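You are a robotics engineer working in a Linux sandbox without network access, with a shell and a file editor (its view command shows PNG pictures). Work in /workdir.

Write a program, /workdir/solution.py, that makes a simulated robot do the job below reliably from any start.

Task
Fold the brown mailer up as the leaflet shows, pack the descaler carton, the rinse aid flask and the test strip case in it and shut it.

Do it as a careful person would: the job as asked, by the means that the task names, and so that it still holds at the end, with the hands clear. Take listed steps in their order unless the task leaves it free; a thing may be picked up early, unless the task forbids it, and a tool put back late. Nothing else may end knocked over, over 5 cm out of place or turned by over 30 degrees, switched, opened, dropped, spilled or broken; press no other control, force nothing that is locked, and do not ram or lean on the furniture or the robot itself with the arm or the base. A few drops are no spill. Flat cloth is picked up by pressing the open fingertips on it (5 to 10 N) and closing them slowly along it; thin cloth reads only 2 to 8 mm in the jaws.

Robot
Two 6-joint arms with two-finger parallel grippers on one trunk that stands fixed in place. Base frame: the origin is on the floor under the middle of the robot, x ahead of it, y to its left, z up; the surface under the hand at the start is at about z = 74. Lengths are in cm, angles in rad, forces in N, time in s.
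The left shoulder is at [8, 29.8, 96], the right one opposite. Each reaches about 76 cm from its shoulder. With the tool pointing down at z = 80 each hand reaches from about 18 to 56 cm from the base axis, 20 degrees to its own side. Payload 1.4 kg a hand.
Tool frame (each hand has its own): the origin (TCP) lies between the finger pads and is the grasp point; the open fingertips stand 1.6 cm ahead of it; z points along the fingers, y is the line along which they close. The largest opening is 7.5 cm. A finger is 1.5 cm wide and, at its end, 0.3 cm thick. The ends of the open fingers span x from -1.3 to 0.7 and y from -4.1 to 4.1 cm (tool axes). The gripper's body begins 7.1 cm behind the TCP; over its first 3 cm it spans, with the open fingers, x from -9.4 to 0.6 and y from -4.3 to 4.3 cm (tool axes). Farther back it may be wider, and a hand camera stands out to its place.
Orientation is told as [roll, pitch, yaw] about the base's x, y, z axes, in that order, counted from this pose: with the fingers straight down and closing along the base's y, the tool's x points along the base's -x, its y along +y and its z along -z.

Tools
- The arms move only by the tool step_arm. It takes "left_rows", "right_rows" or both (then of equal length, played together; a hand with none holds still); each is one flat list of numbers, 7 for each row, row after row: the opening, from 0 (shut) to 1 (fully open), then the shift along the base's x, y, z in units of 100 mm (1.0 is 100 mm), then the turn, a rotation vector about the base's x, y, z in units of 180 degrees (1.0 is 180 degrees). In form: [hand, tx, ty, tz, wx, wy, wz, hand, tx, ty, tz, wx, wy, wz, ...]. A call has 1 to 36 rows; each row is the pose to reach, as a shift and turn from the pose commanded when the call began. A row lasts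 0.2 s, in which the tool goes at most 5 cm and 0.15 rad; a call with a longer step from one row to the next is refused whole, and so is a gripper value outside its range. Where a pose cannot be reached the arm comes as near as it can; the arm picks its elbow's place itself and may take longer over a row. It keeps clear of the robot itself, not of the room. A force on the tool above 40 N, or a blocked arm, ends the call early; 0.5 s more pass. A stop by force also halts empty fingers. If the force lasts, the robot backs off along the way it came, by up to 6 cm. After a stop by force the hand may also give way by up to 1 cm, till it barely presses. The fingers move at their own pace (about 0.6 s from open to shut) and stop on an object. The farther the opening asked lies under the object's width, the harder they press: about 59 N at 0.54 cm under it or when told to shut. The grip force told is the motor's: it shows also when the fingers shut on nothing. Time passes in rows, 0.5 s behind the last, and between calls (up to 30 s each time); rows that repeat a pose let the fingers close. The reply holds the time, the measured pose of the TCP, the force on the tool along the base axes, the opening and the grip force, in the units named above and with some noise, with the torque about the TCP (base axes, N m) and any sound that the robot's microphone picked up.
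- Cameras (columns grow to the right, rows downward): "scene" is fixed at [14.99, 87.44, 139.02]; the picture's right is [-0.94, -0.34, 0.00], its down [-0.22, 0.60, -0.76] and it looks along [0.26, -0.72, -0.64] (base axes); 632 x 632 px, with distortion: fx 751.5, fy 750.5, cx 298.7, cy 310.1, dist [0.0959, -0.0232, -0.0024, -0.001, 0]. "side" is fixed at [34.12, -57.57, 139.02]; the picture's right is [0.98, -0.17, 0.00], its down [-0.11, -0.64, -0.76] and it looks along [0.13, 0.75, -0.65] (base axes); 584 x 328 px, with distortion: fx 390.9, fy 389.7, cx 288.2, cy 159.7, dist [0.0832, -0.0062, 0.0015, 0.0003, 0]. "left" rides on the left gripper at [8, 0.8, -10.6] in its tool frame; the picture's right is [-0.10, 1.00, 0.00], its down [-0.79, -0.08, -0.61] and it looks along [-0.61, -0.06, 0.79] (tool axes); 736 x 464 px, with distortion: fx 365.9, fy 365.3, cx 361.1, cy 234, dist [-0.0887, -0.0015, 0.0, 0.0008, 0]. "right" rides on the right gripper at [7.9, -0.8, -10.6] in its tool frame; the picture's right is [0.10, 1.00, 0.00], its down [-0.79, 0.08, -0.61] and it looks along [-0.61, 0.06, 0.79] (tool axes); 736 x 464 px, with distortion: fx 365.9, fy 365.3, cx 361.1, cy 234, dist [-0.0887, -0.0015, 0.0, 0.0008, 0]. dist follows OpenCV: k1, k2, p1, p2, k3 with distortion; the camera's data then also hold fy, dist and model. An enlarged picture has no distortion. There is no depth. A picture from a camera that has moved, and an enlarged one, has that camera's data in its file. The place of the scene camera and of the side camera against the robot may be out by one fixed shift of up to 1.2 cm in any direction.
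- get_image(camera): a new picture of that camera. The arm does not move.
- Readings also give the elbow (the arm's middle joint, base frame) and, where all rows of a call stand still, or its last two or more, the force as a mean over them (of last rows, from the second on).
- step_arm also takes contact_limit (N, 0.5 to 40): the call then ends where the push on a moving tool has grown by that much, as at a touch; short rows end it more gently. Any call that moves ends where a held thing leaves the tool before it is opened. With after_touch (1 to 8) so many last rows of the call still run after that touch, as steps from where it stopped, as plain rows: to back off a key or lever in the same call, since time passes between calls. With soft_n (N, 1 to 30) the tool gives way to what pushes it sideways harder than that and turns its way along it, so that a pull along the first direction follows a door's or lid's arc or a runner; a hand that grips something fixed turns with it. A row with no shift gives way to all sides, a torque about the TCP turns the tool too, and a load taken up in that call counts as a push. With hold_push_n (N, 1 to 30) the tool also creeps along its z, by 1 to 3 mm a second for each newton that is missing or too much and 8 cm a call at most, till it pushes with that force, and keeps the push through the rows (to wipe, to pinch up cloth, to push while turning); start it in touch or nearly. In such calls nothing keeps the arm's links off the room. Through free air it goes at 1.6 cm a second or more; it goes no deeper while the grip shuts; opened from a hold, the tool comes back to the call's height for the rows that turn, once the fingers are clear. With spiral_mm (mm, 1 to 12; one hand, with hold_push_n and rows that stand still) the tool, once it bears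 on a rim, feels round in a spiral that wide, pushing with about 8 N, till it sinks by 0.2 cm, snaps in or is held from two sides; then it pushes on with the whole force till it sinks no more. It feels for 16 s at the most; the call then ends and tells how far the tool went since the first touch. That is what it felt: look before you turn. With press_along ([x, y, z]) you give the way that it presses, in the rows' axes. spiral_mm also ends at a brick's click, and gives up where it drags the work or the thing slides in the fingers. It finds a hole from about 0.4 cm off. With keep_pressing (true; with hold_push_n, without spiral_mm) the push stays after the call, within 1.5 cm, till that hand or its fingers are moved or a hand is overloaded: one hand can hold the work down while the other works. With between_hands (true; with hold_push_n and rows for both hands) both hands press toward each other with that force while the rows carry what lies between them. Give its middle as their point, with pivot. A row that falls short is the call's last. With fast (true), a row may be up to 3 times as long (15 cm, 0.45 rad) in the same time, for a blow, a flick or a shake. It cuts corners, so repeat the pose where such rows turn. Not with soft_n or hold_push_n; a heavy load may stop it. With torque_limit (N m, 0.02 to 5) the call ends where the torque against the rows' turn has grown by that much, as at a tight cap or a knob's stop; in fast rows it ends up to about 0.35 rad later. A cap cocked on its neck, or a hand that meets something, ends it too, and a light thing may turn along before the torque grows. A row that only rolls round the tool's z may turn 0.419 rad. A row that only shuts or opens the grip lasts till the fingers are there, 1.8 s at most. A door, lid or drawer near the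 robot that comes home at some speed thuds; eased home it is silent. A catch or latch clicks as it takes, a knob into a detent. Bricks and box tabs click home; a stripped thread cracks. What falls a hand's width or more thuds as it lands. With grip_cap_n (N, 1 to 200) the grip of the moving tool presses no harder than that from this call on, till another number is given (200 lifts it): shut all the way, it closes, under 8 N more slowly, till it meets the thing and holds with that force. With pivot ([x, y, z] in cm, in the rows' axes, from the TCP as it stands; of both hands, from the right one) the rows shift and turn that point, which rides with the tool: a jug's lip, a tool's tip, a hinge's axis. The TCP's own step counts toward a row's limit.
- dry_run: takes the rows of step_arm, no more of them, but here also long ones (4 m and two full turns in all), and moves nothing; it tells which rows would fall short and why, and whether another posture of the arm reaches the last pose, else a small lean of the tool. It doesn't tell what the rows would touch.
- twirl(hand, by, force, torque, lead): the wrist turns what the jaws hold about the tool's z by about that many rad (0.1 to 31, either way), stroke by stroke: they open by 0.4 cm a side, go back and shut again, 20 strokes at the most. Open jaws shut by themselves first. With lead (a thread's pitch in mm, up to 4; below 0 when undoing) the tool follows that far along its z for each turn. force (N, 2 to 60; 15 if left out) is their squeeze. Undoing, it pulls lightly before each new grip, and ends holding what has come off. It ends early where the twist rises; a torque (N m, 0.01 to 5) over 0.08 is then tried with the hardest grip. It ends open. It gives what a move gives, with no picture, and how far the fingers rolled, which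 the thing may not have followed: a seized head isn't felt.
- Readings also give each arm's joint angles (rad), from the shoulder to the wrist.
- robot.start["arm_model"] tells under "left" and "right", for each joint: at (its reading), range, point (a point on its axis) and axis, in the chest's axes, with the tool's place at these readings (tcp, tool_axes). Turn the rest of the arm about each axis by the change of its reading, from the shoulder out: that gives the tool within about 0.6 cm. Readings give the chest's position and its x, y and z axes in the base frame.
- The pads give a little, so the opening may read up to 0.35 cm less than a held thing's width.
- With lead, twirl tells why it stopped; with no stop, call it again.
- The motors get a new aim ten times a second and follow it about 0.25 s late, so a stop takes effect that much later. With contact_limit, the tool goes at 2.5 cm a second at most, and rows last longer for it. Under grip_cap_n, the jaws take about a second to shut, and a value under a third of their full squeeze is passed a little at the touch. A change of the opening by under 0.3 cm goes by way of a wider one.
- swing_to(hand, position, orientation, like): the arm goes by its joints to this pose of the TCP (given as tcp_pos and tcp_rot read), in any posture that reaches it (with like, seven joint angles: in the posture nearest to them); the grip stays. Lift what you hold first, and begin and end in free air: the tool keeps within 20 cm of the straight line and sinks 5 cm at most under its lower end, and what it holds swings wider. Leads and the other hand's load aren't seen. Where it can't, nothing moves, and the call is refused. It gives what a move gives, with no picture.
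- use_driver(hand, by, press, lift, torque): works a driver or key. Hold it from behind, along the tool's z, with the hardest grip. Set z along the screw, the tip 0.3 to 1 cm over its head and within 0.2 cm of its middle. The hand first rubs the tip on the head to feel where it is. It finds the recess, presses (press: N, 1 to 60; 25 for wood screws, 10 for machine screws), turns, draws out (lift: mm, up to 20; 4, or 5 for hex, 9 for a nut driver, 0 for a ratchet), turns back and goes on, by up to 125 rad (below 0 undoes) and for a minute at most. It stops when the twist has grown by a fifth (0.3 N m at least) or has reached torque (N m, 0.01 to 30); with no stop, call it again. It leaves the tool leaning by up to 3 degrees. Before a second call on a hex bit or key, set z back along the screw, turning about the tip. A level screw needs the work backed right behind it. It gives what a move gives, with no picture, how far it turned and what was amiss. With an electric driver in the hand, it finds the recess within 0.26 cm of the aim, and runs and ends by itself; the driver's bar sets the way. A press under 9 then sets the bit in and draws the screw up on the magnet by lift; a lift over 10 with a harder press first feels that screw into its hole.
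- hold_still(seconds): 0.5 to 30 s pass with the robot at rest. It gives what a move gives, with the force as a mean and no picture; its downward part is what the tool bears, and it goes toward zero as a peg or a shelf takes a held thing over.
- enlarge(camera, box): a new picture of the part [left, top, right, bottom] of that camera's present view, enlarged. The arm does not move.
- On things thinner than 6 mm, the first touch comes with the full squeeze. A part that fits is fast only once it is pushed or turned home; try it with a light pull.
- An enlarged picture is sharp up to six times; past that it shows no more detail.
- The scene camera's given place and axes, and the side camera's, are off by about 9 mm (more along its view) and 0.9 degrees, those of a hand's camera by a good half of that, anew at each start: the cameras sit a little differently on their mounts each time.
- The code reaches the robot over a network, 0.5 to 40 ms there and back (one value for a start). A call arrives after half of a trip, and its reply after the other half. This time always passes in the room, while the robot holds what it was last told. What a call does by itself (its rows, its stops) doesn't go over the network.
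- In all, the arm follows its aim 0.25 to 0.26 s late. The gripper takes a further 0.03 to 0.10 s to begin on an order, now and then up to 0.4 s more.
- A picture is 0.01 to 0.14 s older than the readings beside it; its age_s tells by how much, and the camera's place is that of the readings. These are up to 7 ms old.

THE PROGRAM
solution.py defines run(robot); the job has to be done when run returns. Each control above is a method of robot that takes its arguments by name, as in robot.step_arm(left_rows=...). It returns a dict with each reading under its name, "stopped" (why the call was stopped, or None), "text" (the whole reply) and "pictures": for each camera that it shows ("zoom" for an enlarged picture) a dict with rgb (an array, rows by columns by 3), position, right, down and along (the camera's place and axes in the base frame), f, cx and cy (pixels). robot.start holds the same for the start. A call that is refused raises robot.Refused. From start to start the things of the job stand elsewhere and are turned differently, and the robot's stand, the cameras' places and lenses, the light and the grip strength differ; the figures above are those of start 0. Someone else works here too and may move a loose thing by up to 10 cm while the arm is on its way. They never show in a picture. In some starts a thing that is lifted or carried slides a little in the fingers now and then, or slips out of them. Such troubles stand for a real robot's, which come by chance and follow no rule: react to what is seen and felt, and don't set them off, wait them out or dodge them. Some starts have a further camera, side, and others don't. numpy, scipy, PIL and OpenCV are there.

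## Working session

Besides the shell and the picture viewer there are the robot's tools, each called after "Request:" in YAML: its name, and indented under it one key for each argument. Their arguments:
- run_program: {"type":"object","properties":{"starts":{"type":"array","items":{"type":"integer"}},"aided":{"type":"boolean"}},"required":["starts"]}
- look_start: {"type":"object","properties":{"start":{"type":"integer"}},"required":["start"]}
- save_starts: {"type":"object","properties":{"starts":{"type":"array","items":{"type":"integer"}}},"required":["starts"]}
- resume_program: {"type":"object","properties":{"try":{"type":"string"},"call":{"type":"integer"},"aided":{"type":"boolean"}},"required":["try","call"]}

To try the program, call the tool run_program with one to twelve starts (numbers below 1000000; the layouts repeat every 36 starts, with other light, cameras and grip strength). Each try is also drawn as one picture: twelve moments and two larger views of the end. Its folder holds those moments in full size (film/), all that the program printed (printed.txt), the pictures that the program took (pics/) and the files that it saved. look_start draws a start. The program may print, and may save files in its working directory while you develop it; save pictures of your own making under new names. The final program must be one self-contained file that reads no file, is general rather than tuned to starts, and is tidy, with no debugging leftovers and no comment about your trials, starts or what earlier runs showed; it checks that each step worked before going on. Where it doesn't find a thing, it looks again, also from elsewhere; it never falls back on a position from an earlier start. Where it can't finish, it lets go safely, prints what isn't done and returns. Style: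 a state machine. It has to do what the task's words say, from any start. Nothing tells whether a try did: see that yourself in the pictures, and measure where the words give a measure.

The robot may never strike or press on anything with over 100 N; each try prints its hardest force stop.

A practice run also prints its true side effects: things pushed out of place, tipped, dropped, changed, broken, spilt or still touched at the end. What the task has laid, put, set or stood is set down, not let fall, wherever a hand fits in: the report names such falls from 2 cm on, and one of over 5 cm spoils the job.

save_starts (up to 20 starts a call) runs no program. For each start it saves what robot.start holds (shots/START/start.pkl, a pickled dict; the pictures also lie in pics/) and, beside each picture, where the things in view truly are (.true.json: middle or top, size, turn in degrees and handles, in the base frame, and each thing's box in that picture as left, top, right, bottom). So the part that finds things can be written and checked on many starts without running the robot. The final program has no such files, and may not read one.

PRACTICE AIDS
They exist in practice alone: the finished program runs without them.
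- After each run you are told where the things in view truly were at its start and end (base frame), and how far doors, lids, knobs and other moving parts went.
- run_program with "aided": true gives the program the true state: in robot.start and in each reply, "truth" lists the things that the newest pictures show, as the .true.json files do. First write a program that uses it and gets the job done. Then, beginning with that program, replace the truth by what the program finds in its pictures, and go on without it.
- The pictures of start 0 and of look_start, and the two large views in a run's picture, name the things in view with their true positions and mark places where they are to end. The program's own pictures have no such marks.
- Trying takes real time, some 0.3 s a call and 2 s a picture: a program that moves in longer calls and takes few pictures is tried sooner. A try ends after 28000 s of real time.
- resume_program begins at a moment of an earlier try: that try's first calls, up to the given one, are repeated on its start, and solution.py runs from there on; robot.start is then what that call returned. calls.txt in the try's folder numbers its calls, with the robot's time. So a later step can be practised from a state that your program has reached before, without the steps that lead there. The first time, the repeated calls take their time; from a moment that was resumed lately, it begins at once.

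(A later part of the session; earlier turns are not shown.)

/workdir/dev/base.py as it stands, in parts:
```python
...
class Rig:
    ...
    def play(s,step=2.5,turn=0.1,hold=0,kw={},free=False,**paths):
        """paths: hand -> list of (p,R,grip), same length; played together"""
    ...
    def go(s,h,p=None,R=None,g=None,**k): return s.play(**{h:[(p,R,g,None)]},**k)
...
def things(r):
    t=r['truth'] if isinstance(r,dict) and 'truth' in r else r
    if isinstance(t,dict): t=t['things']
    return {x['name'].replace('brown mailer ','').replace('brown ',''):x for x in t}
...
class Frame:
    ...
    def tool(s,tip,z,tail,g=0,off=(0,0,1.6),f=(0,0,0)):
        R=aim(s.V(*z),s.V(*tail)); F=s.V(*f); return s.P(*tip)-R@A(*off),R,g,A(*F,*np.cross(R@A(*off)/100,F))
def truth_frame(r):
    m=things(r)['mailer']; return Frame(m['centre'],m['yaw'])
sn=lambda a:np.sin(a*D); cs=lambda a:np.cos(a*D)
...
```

View /workdir/view/b.png

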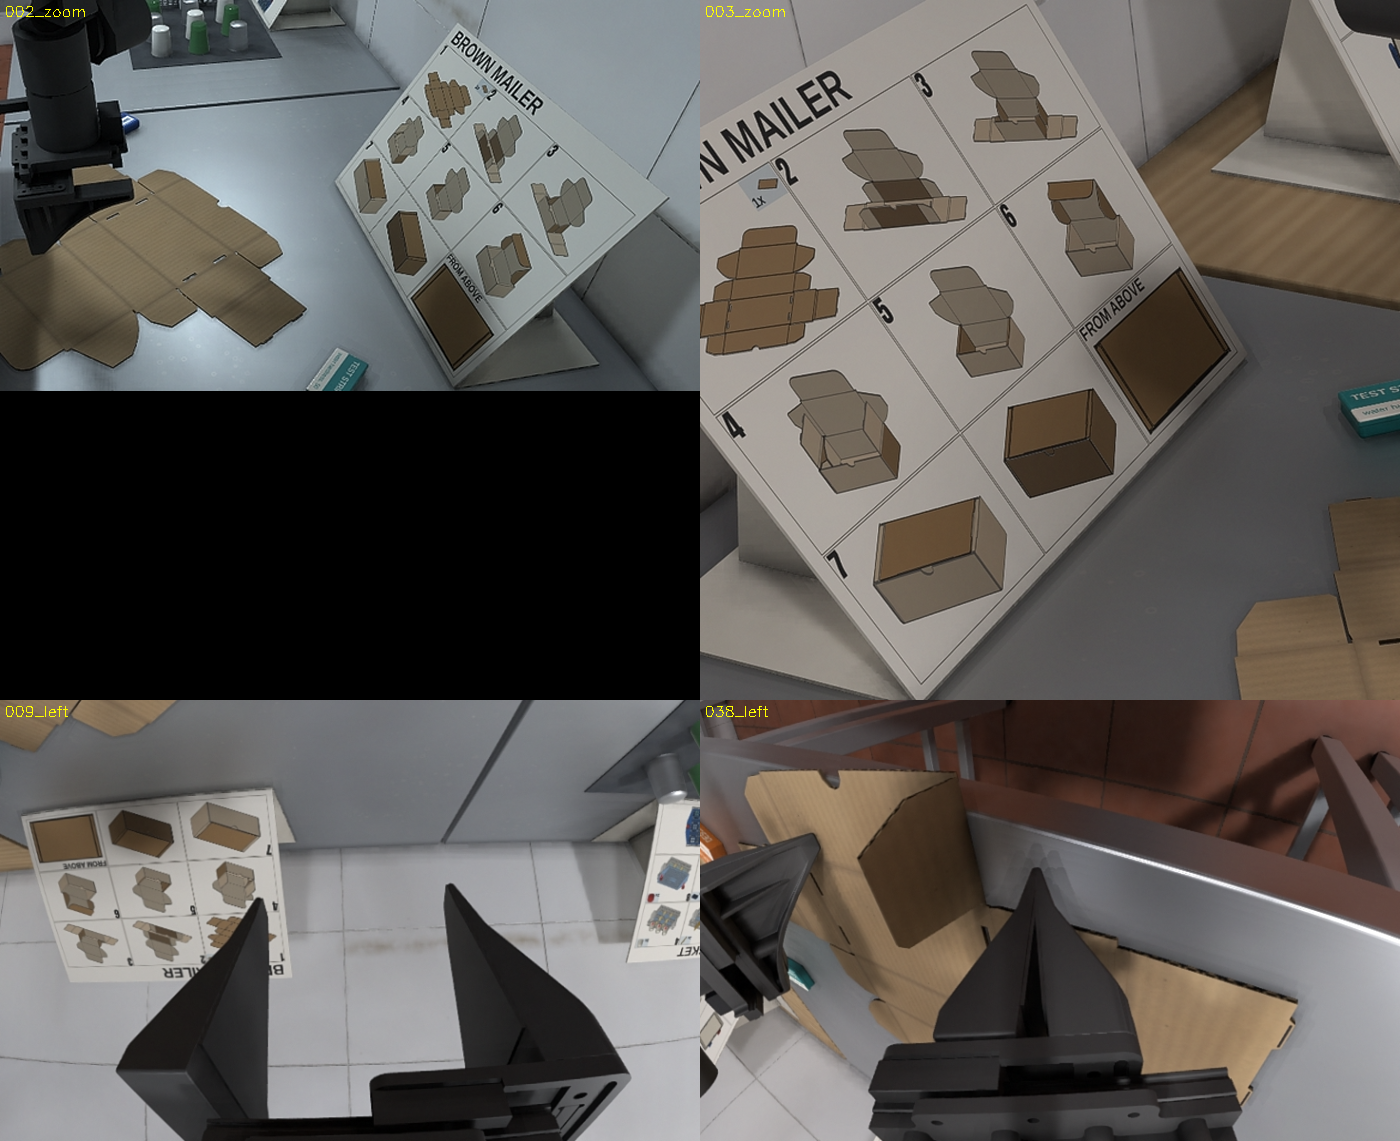

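```bash
cd /workdir; python3 - <<'E'
import json,glob
seen={}
for f in glob.glob('shots/*/pics/*.true.json'):
    for t in json.load(open(f))['things']:
        if 'mailer' in t['name'] or 'goal' in t['name']:
            seen.setdefault(t['name'],{k:v for k,v in t.items() if k not in('box','name')})
for k,v in sorted(seen.items()): print(k,v)
E
cat dev/survey.py; python3 dev/survey.py
```

```text
brown mailer {'centre': [36.5, 4.5, 74.1], 'size': [19.6, 10.8, 0.3], 'yaw': -19.0, 'tilt': 0, 'foot_top_z': [74.0, 74.3]}
brown mailer back wall {'centre': [39.3, 12.9, 74.1], 'moves': 'turns', 'axis': [0.95, -0.32, 0.0], 'pivot': [38.2, 9.6, 74.1], 'now': -0.0, 'shut_open': [90.0, 0.0]}
brown mailer front wall {'centre': [33.7, -3.9, 74.1], 'moves': 'turns', 'axis': [-0.95, 0.32, 0.0], 'pivot': [34.8, -0.6, 74.1], 'now': 0.0, 'shut_open': [90.0, 0.0]}
brown mailer inside {'top': [36.6, 4.9, 74.3], 'size': [15.2, 8.1], 'yaw': -19.0}
brown mailer left back ear {'centre': [28.0, 16.5, 74.1], 'handles': [[26.2, 16.8, 74.1]], 'moves': 'turns', 'axis': [0.32, 0.95, 0.0], 'pivot': [30.4, 16.0, 74.1], 'now': 0.0, 'shut_open': [90.0, 0.0]}
brown mailer left front ear {'centre': [22.5, 0.0, 74.1], 'handles': [[20.9, 1.0, 74.1]], 'moves': 'turns', 'axis': [0.32, 0.95, 0.0], 'pivot': [24.7, -0.9, 74.1], 'now': -0.0, 'shut_open': [90.0, 0.0]}
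brown mailer left inner wall {'centre': [16.8, 11.1, 74.1], 'handles': [[14.3, 12.0, 74.1]], 'moves': 'turns', 'axis': [0.32, 0.95, 0.0], 'pivot': [20.0, 10.0, 74.1], 'now': -0.0, 'shut_open': [90.0, 0.0]}
brown mailer left lid wing {'centre': [31.4, 24.7, 74.1], 'handles': [[29.2, 26.5, 74.1]], 'moves': 'turns', 'axis': [0.32, 0.95, 0.0], 'pivot': [33.8, 23.8, 74.1], 'now': 0.0, 'shut_open': [90.0, 0.0]}
brown mailer left outer wall {'centre': [23.9, 8.7, 74.1], 'moves': 'turns', 'axis': [0.32, 0.95, 0.0], 'pivot': [27.2, 7.6, 74.1], 'now': -0.0, 'shut_open': [90.0, 0.0]}
brown mailer left wall top {'centre': [20.3, 9.9, 74.1], 'moves': 'turns', 'axis': [0.32, 0.95, 0.0], 'pivot': [20.7, 9.8, 74.1], 'now': -0.0, 'shut_open': [90.0, 0.0]}
brown mailer lid {'centre': [42.1, 21.2, 74.1], 'moves': 'turns', 'axis': [0.95, -0.32, 0.0], 'pivot': [40.4, 16.2, 74.1], 'now': -0.0, 'shut_open': [90.0, 0.0]}
brown mailer right back ear {'centre': [50.6, 9.0, 74.1], 'handles': [[52.1, 8.1, 74.1]], 'moves': 'turns', 'axis': [-0.32, -0.95, 0.0], 'pivot': [48.4, 10.0, 74.1], 'now': 0.0, 'shut_open': [90.0, 0.0]}
brown mailer right front ear {'centre': [45.0, -7.5, 74.1], 'handles': [[46.9, -7.7, 74.1]], 'moves': 'turns', 'axis': [-0.32, -0.95, 0.0], 'pivot': [42.7, -7.0, 74.1], 'now': -0.0, 'shut_open': [90.0, 0.0]}
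brown mailer right inner wall {'centre': [37.8, -15.8, 74.1], 'handles': [[37.1, -18.3, 74.1]], 'moves': 'turns', 'axis': [-0.96, 0.27, 0.0], 'pivot': [38.7, -12.5, 74.1], 'now': 0.0, 'shut_open': [90.0, 0.0]}
brown mailer right lid wing {'centre': [37.1, -20.3, 74.1], 'handles': [[35.7, -22.7, 74.1]], 'moves': 'turns', 'axis': [-0.62, 0.78, 0.0], 'pivot': [39.0, -18.6, 74.1], 'now': 0.0, 'shut_open': [90.0, 0.0]}
brown mailer right outer wall {'centre': [39.8, -8.6, 74.1], 'moves': 'turns', 'axis': [-0.96, 0.27, 0.0], 'pivot': [40.8, -5.2, 74.1], 'now': -0.0, 'shut_open': [90.0, 0.0]}
brown mailer right wall top {'centre': [38.8, -12.2, 74.1], 'moves': 'turns', 'axis': [-0.96, 0.27, 0.0], 'pivot': [38.9, -11.9, 74.1], 'now': 0.0, 'shut_open': [90.0, 0.0]}
brown mailer tuck flap {'centre': [29.1, 18.3, 74.1], 'handles': [[27.2, 19.5, 74.1]], 'moves': 'turns', 'axis': [0.5, 0.87, 0.0], 'pivot': [31.8, 16.8, 74.1], 'now': -0.0, 'shut_open': [90.0, 0.0]}
import pickle,json,glob
import numpy as np
names=set()
for i in range(36):
    th={}
    for f in glob.glob(f'shots/{i}/pics/*.true.json'):
        for x in json.load(open(f))['things']: th[x['name']]=x
    names|=set(th)
    s=pickle.load(open(f'shots/{i}/start.pkl','rb'))
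    m=th['brown mailer']
    print(i,m['centre'],m['size'],m['yaw'],'|',*[(th[n]['centre'][:2],th[n]['yaw'],th[n]['size']) if n in th else None for n in ('descaler carton','rinse aid flask','test strip case')], [k for k in s['pictures']], len(th))
print(sorted(names))
0 [40.9, 17.5, 74.1] [19.6, 10.8, 0.3] 122.0 | ([32.3, -14.8], 130.0, [8.5, 5.0, 1.8]) ([35.6, 48.7], -142.0, [9.1, 4.6, 2.0]) ([57.8, -12.6], -137.0, [7.6, 4.4, 1.6]) ['scene', 'right', 'left', 'side'] 16
1 [30.0, -0.6, 74.1] [19.6, 10.8, 0.3] -74.0 | ([26.3, -23.9], -179.0, [8.5, 5.0, 1.8]) ([34.7, 37.6], 48.0, [9.1, 4.6, 2.0]) ([48.7, -32.1], -3.0, [7.6, 4.4, 1.6]) ['scene', 'right', 'left', 'side'] 16
2 [36.7, 19.4, 74.1] [19.6, 10.8, 0.3] -73.0 | ([29.2, -22.4], -132.0, [8.5, 5.0, 1.8]) ([43.4, 39.6], 20.0, [9.1, 4.6, 2.0]) ([28.2, -8.0], 64.0, [7.6, 4.4, 1.6]) ['scene', 'right', 'left', 'side'] 16
3 [36.5, 4.5, 74.1] [19.6, 10.8, 0.3] -19.0 | ([37.1, -23.5], 20.0, [8.5, 5.0, 1.8]) ([23.1, 27.3], 118.0, [9.1, 4.6, 2.0]) ([50.5, -18.8], 56.0, [7.6, 4.4, 1.6]) ['scene', 'right', 'left', 'side'] 16
4 [41.3, -7.1, 74.1] [19.6, 10.8, 0.3] -96.0 | ([66.6, -27.4], 160.0, [8.5, 5.0, 1.8]) ([38.1, 27.7], 13.0, [9.1, 4.6, 2.0]) ([53.6, -32.5], 150.0, [7.6, 4.4, 1.6]) ['scene', 'right', 'left', 'side'] 16
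5 [42.0, -16.5, 74.1] [19.6, 10.8, 0.3] -94.0 | ([52.0, -37.9], 28.0, [8.5, 5.0, 1.8]) ([65.3, 17.0], -40.0, [9.1, 4.6, 2.0]) ([64.9, -38.4], 87.0, [7.6, 4.4, 1.6]) ['scene', 'right', 'left', 'side'] 16
6 [33.0, 20.6, 74.1] [19.6, 10.8, 0.3] -132.0 | ([33.8, -8.5], 7.0, [8.5, 5.0, 1.8]) ([34.0, 48.2], -6.0, [9.1, 4.6, 2.0]) ([51.6, -11.7], -180.0, [7.6, 4.4, 1.6]) ['scene', 'right', 'left', 'side'] 16
7 [36.3, 6.9, 74.1] [19.6, 10.8, 0.3] -83.0 | ([30.7, -24.2], -39.0, [8.5, 5.0, 1.8]) ([34.3, 41.3], -22.0, [9.1, 4.6, 2.0]) ([52.2, -18.2], 65.0, [7.6, 4.4, 1.6]) ['scene', 'right', 'left', 'side'] 16
8 [34.9, -5.0, 74.1] [19.6, 10.8, 0.3] -48.0 | ([20.5, -22.8], 27.0, [8.5, 5.0, 1.8]) ([39.8, 31.2], 75.0, [9.1, 4.6, 2.0]) ([31.2, -31.1], 55.0, [7.6, 4.4, 1.6]) ['scene', 'right', 'left', 'side'] 16
9 [46.0, 9.1, 74.1] [19.6, 10.8, 0.3] -107.0 | ([31.1, -25.0], -106.0, [8.5, 5.0, 1.8]) ([46.9, 36.9], 166.0, [9.1, 4.6, 2.0]) ([60.1, -18.8], -113.0, [7.6, 4.4, 1.6]) ['scene', 'right', 'left', 'side'] 16
10 [29.0, 6.7, 74.1] [19.6, 10.8, 0.3] -83.0 | ([28.5, -24.9], 146.0, [8.5, 5.0, 1.8]) ([46.2, 30.4], -116.0, [9.1, 4.6, 2.0]) ([42.8, -18.0], -68.0, [7.6, 4.4, 1.6]) ['scene', 'right', 'left', 'side'] 16
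11 [42.9, 7.0, 74.1] [19.6, 10.8, 0.3] 98.0 | ([33.2, -30.1], -22.0, [8.5, 5.0, 1.8]) ([30.2, 25.1], 117.0, [9.1, 4.6, 2.0]) ([62.8, -15.9], 179.0, [7.6, 4.4, 1.6]) ['scene', 'right', 'left', 'side'] 16
12 [44.6, -1.5, 74.1] [19.6, 10.8, 0.3] -93.0 | ([46.8, -32.6], 79.0, [8.5, 5.0, 1.8]) ([38.9, 33.2], -144.0, [9.1, 4.6, 2.0]) ([35.9, -31.5], -9.0, [7.6, 4.4, 1.6]) ['scene', 'right', 'left', 'side'] 16
13 [31.9, 0.5, 74.1] [19.6, 10.8, 0.3] -106.0 | ([33.0, -30.4], 86.0, [8.5, 5.0, 1.8]) ([53.9, 22.6], -38.0, [9.1, 4.6, 2.0]) ([52.5, -23.0], 13.0, [7.6, 4.4, 1.6]) ['scene', 'right', 'left', 'side'] 16
14 [54.8, -8.6, 74.1] [19.6, 10.8, 0.3] 56.0 | ([40.0, -39.2], -177.0, [8.5, 5.0, 1.8]) ([54.9, 28.8], -37.0, [9.1, 4.6, 2.0]) ([72.6, -19.0], 13.0, [7.6, 4.4, 1.6]) ['scene', 'right', 'left', 'side'] 16
15 [44.8, 8.7, 74.1] [19.6, 10.8, 0.3] -59.0 | ([31.8, -27.2], -57.0, [8.5, 5.0, 1.8]) ([34.2, 36.8], -159.0, [9.1, 4.6, 2.0]) ([43.8, -24.7], -29.0, [7.6, 4.4, 1.6]) ['scene', 'right', 'left', 'side'] 16
16 [33.6, 2.4, 74.1] [19.6, 10.8, 0.3] -75.0 | ([48.3, -22.0], 89.0, [8.5, 5.0, 1.8]) ([49.9, 36.8], -110.0, [9.1, 4.6, 2.0]) ([26.3, -20.4], 115.0, [7.6, 4.4, 1.6]) ['scene', 'right', 'left', 'side'] 16
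17 [51.5, 5.4, 74.1] [19.6, 10.8, 0.3] 60.0 | ([43.2, -28.7], -20.0, [8.5, 5.0, 1.8]) ([38.4, 37.2], -66.0, [9.1, 4.6, 2.0]) ([53.6, -18.5], 168.0, [7.6, 4.4, 1.6]) ['scene', 'right', 'left', 'side'] 16
18 [41.7, -4.7, 74.1] [19.6, 10.8, 0.3] -97.0 | ([62.0, -37.6], 60.0, [8.5, 5.0, 1.8]) ([41.5, 27.5], -128.0, [9.1, 4.6, 2.0]) ([67.5, -25.0], 147.0, [7.6, 4.4, 1.6]) ['scene', 'right', 'left', 'side'] 16
19 [46.5, -2.4, 74.1] [19.6, 10.8, 0.3] -77.0 | ([38.3, -33.5], -10.0, [8.5, 5.0, 1.8]) ([63.8, 25.1], 17.0, [9.1, 4.6, 2.0]) ([38.2, -24.9], -149.0, [7.6, 4.4, 1.6]) ['scene', 'right', 'left', 'side'] 16
20 [41.6, -2.1, 74.1] [19.6, 10.8, 0.3] -83.0 | ([42.7, -38.3], -108.0, [8.5, 5.0, 1.8]) ([62.6, 20.5], 138.0, [9.1, 4.6, 2.0]) ([63.7, -33.5], 97.0, [7.6, 4.4, 1.6]) ['scene', 'right', 'left', 'side'] 16
21 [37.1, 1.7, 74.1] [19.6, 10.8, 0.3] -85.0 | ([55.3, -24.4], 103.0, [8.5, 5.0, 1.8]) ([56.3, 32.2], -153.0, [9.1, 4.6, 2.0]) ([46.1, -30.5], 65.0, [7.6, 4.4, 1.6]) ['scene', 'right', 'left', 'side'] 16
22 [31.5, -2.4, 74.1] [19.6, 10.8, 0.3] -101.0 | ([26.4, -36.4], -69.0, [8.5, 5.0, 1.8]) ([43.0, 23.0], 98.0, [9.1, 4.6, 2.0]) ([48.7, -27.0], -121.0, [7.6, 4.4, 1.6]) ['scene', 'right', 'left', 'side'] 16
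23 [43.4, 4.2, 74.1] [19.6, 10.8, 0.3] -106.0 | ([43.0, -29.0], 89.0, [8.5, 5.0, 1.8]) ([39.5, 32.3], 17.0, [9.1, 4.6, 2.0]) ([34.0, -28.5], 84.0, [7.6, 4.4, 1.6]) ['scene', 'right', 'left', 'side'] 16
24 [37.7, -11.2, 74.1] [19.6, 10.8, 0.3] -14.0 | ([26.7, -36.9], -175.0, [8.5, 5.0, 1.8]) ([37.2, 27.3], -95.0, [9.1, 4.6, 2.0]) ([42.9, -34.4], -35.0, [7.6, 4.4, 1.6]) ['scene', 'right', 'left', 'side'] 16
25 [33.2, 2.2, 74.1] [19.6, 10.8, 0.3] -92.0 | ([34.1, -31.0], -30.0, [8.5, 5.0, 1.8]) ([38.7, 37.6], 126.0, [9.1, 4.6, 2.0]) ([50.6, -22.2], -117.0, [7.6, 4.4, 1.6]) ['scene', 'right', 'left', 'side'] 16
26 [34.1, 3.7, 74.1] [19.6, 10.8, 0.3] -83.0 | ([45.1, -31.2], 161.0, [8.5, 5.0, 1.8]) ([51.6, 35.5], 130.0, [9.1, 4.6, 2.0]) ([56.0, -25.4], 126.0, [7.6, 4.4, 1.6]) ['scene', 'right', 'left', 'side'] 16
27 [40.3, 7.9, 74.1] [19.6, 10.8, 0.3] -69.0 | ([42.6, -19.3], -176.0, [8.5, 5.0, 1.8]) ([49.4, 48.7], 142.0, [9.1, 4.6, 2.0]) ([61.4, -7.7], 138.0, [7.6, 4.4, 1.6]) ['scene', 'right', 'left', 'side'] 16
28 [37.6, 10.0, 74.1] [19.6, 10.8, 0.3] -92.0 | ([26.6, -11.8], -90.0, [8.5, 5.0, 1.8]) ([56.4, 36.2], -105.0, [9.1, 4.6, 2.0]) ([46.9, -11.3], 122.0, [7.6, 4.4, 1.6]) ['scene', 'right', 'left', 'side'] 16
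29 [45.7, 17.2, 74.1] [19.6, 10.8, 0.3] 161.0 | ([40.8, -18.3], -81.0, [8.5, 5.0, 1.8]) ([37.2, 43.3], 120.0, [9.1, 4.6, 2.0]) ([50.2, -18.9], 114.0, [7.6, 4.4, 1.6]) ['scene', 'right', 'left', 'side'] 16
30 [27.8, 8.9, 74.1] [19.6, 10.8, 0.3] -96.0 | ([27.8, -24.0], -81.0, [8.5, 5.0, 1.8]) ([37.7, 41.6], 139.0, [9.1, 4.6, 2.0]) ([40.2, -15.0], 48.0, [7.6, 4.4, 1.6]) ['scene', 'right', 'left', 'side'] 16
31 [39.0, 0.7, 74.1] [19.6, 10.8, 0.3] -143.0 | ([34.5, -24.9], -138.0, [8.5, 5.0, 1.8]) ([35.2, 28.5], -53.0, [9.1, 4.6, 2.0]) ([51.4, -34.4], 92.0, [7.6, 4.4, 1.6]) ['scene', 'right', 'left', 'side'] 16
32 [33.1, 16.3, 74.1] [19.6, 10.8, 0.3] -95.0 | ([33.6, -22.2], -112.0, [8.5, 5.0, 1.8]) ([26.3, 42.1], -117.0, [9.1, 4.6, 2.0]) ([53.8, -7.1], -50.0, [7.6, 4.4, 1.6]) ['scene', 'right', 'left', 'side'] 16
33 [35.0, 0.5, 74.1] [19.6, 10.8, 0.3] -141.0 | ([29.3, -29.3], -41.0, [8.5, 5.0, 1.8]) ([32.2, 26.7], 15.0, [9.1, 4.6, 2.0]) ([53.3, -31.3], -29.0, [7.6, 4.4, 1.6]) ['scene', 'right', 'left', 'side'] 16
34 [46.1, 8.2, 74.1] [19.6, 10.8, 0.3] -106.0 | ([38.4, -25.5], 139.0, [8.5, 5.0, 1.8]) ([48.2, 39.3], -174.0, [9.1, 4.6, 2.0]) ([52.3, -17.1], 112.0, [7.6, 4.4, 1.6]) ['scene', 'right', 'left', 'side'] 16
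35 [27.6, 7.9, 74.1] [19.6, 10.8, 0.3] -88.0 | ([33.0, -21.7], 76.0, [8.5, 5.0, 1.8]) ([45.1, 38.7], -64.0, [9.1, 4.6, 2.0]) ([50.7, -20.2], -170.0, [7.6, 4.4, 1.6]) ['scene', 'right', 'left', 'side'] 16
['brown mailer', 'brown mailer back wall', 'brown mailer front wall', 'brown mailer inside', 'brown mailer left back ear', 'brown mailer left front ear', 'brown mailer left inner wall', 'brown mailer left lid wing', 'brown mailer left outer wall', 'brown mailer left wall top', 'brown mailer lid', 'brown mailer right back ear', 'brown mailer right front ear', 'brown mailer right inner wall', 'brown mailer right lid wing', 'brown mailer right outer wall', 'brown mailer right wall top', 'brown mailer tuck flap', 'cream pot', 'descaler carton', 'linen caddy', 'rinse aid flask', 'test strip case']
```

```bash
cd /workdir; cat > dev/e3.py <<'E'
def run(robot):
    G=Rig(robot); F=truth_frame(robot.start)
    def L(x,z,t=0,g=0,y=-8.0,f=(0,0,0)): return F.tool((x,y,z),(sn(t),0,-cs(t)),(0,1,0),g,off=(0,-3.75*g-0.3,1.6),f=f)
    H=lambda z,f=0: F.tool((4.5,-7,z),(-sn(25),0,-cs(25)),(0,1,0),f=(0,0,-f))
    G.play(left=[L(-15.5,8)],right=[H(6)])
    G.play(left=[L(-15.5,1)],right=[H(1)],step=1,free=True,hold=1)
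    G.play(left=[L(-15.5,0,f=(0,0,-1))],right=[H(0.3,18)],step=0.6,hold=1)
    ang=lambda:things(G.r).get('left front ear',{}).get('now')
    g=0.4; G.go('left',g=g,hold=2)
    G.play(left=[L(-9.5-4.8*cs(a),4.8*sn(a),0,g,f=(7*cs(a)+sn(a)*2,0,-7*sn(a)+(2 if a else 0)*cs(a))) for a in (0,10,20,30,40,50,60,70)],step=0.4); print('in',ang())
    G.play(left=[L(-12,4.4,0,g),L(-13,6,0,g),L(-16,6,0,0),L(-16,0.6,30,0)]); print('released',ang())
    L2=lambda a,f=1.5,r=3.3:L(-9.5-r*cs(a),0.15+r*sn(a)+0.2,30,0,f=(f*sn(a),0,f*cs(a)))
    G.play(left=[L(-13,0.6,30)],step=1)
    def fwd(top,wait=0):
        G.play(left=[L2(a) for a in range(30,top+1,15)],step=1.2,hold=1); print('fwd',ang(),end='')
        if wait: G.r=robot.hold_still(seconds=wait)
        G.play(left=[L2(a,0) for a in range(top,14,-15)],step=1.5); print('  released',ang())
    def back(by):
        a=ang(); b=a-by
        G.play(left=[L(-15.5,3,0),L(-15,7,0),L(-9.5-3.8*cs(a+35),7,0)],step=2)
        G.play(left=[L(-9.5-3.8*cs(c)+0.7,3.8*sn(c)+0.3,0) for c in (a+35,a+15,a,a-by/2,b)],step=1.2,hold=1); print('back',ang(),end='')
        G.play(left=[L(-9.5-3.8*cs(c)+0.7,3.8*sn(c)+0.3,0) for c in (a,a+25)],step=1.5); print('  released',ang())
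        G.play(left=[L(-9.5-3.8*cs(a+25),7,0),L(-16,7,0),L(-16,0.8,30),L(-13,0.6,30)],step=2)
    fwd(90)
    for by in (12,20,20,20,35):
        back(by); fwd(90)
    fwd(90,20); fwd(90,20)
E
cat dev/base.py dev/e3.py > solution.py
```

```text
(no output)
```

Request:
run_program:
  starts: [20]
  aided: true

```text
start 20: the program ran to its end; ended at 136 s after 45 calls; force stops 0; side effects: kit box front is still touched; picture: runs/013_start20/film.png
truly, at the start (base frame, cm): brown mailer middle [41.6, -2.1, 74.1], turned -83.0 degrees; descaler carton middle [42.7, -38.3, 74.9], turned -108.0 degrees; brown mailer inside top [42.0, -2.0, 74.3], turned -83.0 degrees; rinse aid flask middle [62.6, 20.5, 75.0], turned 138.0 degrees; test strip case middle [63.7, -33.5, 74.8], turned 97.0 degrees; brown mailer right front ear middle [34.5, -15.0, 74.1], turned to -0.0 degrees (shut 90.0, open 0.0); brown mailer front wall middle [32.9, -3.2, 74.1], turned to -0.0 degrees (shut 90.0, open 0.0); brown mailer right outer wall middle [43.3, -15.3, 74.1], turned to -0.0 degrees (shut 90.0, open 0.0); brown mailer right wall top middle [43.7, -19.0, 74.1], turned to 0.0 degrees (shut 90.0, open 0.0); brown mailer right inner wall middle [44.2, -22.7, 74.1], turned to 0.0 degrees (shut 90.0, open 0.0); brown mailer right back ear middle [51.7, -12.8, 74.1], turned to 0.0 degrees (shut 90.0, open 0.0); brown mailer left inner wall middle [39.1, 18.6, 74.1], turned to 0.0 degrees (shut 90.0, open 0.0); cream pot middle [63.3, 61.0, 77.1], turned 90.0 degrees; brown mailer left front ear middle [31.5, 8.6, 74.1], turned to -0.0 degrees (shut 90.0, open 0.0); brown mailer back wall middle [50.4, -1.0, 74.1], turned to -0.0 degrees (shut 90.0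, open 0.0); brown mailer left wall top middle [39.5, 14.9, 74.1], turned to 0.0 degrees (shut 90.0, open 0.0)
truly, at the end (base frame, cm): brown mailer middle [41.6, -2.1, 74.2], turned -83.0 degrees; descaler carton middle [42.7, -38.3, 74.9], turned -108.0 degrees; brown mailer inside top [42.0, -2.0, 74.3], turned -83.0 degrees; rinse aid flask middle [62.6, 20.5, 75.0], turned 138.0 degrees; test strip case middle [63.7, -33.5, 74.8], turned 97.0 degrees; brown mailer left front ear middle [31.6, 7.7, 76.0], turned to 52.1 degrees (shut 90.0, open 0.0); brown mailer front wall middle [32.9, -3.2, 74.1], turned to 0.0 degrees (shut 90.0, open 0.0); brown mailer right front ear middle [34.5, -15.0, 74.2], turned to 0.0 degrees (shut 90.0, open 0.0); brown mailer left outer wall middle [40.0, 11.1, 74.2], turned to 0.0 degrees (shut 90.0, open 0.0); brown mailer left wall top middle [39.5, 14.9, 74.2], turned to -0.0 degrees (shut 90.0, open 0.0); brown mailer right outer wall middle [43.3, -15.3, 74.2], turned to 0.0 degrees (shut 90.0, open 0.0); brown mailer left inner wall middle [39.1, 18.6, 74.2], turned to -0.0 degrees (shut 90.0, open 0.0); brown mailer right wall top middle [43.7, -19.0, 74.2], turned to -0.0 degrees (shut 90.0, open 0.0); brown mailer right inner wall middle [44.2, -22.7, 74.2], turned to -0.0 degrees (shut 90.0, open 0.0); brown mailer back wall middle [50.4, -1.0, 74.2], turned to -0.0 degrees (shut 90.0, open 0.0); brown mailer left back ear middle [48.8, 10.8, 74.2], turned to -0.0 degrees (shut 90.0, open 0.0)
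truly, parts that move: brown mailer right front ear turns from 90 (shut) to 0 (open) degrees: -0 at the start, -0 to -0 on the way, 0 at the end; brown mailer front wall turns from 90 (shut) to 0 (open) degrees: -0 at the start, -0 to -0 on the way, 0 at the end; brown mailer right outer wall turns from 90 (shut) to 0 (open) degrees: -0 at the start, -0 to -0 on the way, 0 at the end; brown mailer right wall top turns from 90 (shut) to 0 (open) degrees: 0 at the start, 0 to 0 on the way, -0 at the end; brown mailer right inner wall turns from 90 (shut) to 0 (open) degrees: 0 at the start, 0 to 0 on the way, -0 at the end; brown mailer right back ear turns from 90 (shut) to 0 (open) degrees: 0 at the start, 0 to 0 on the way, -0 at the end; brown mailer left inner wall turns from 90 (shut) to 0 (open) degrees: 0 at the start, 0 to 0 on the way, -0 at the end; brown mailer left front ear turns from 90 (shut) to 0 (open) degrees: -0 at the start, -0 to 90.1 on the way, 52.1 at the end
in 58.2
released 26.7
fwd 83.0  released 40.4
back 26.5  released 30.3
fwd 82.9  released 42.5
back 22.5  released 32.5
fwd 86.1  released 44.7
back 22.7  released 34.3
fwd 86.3  released 46.0
back 22.7  released 35.6
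fwd 86.1  released 47.0
back 11.7  released 28.5
fwd 86.7  released 42.3
fwd 88.1  released 52.1
fwd 87.5  released 52.1
```

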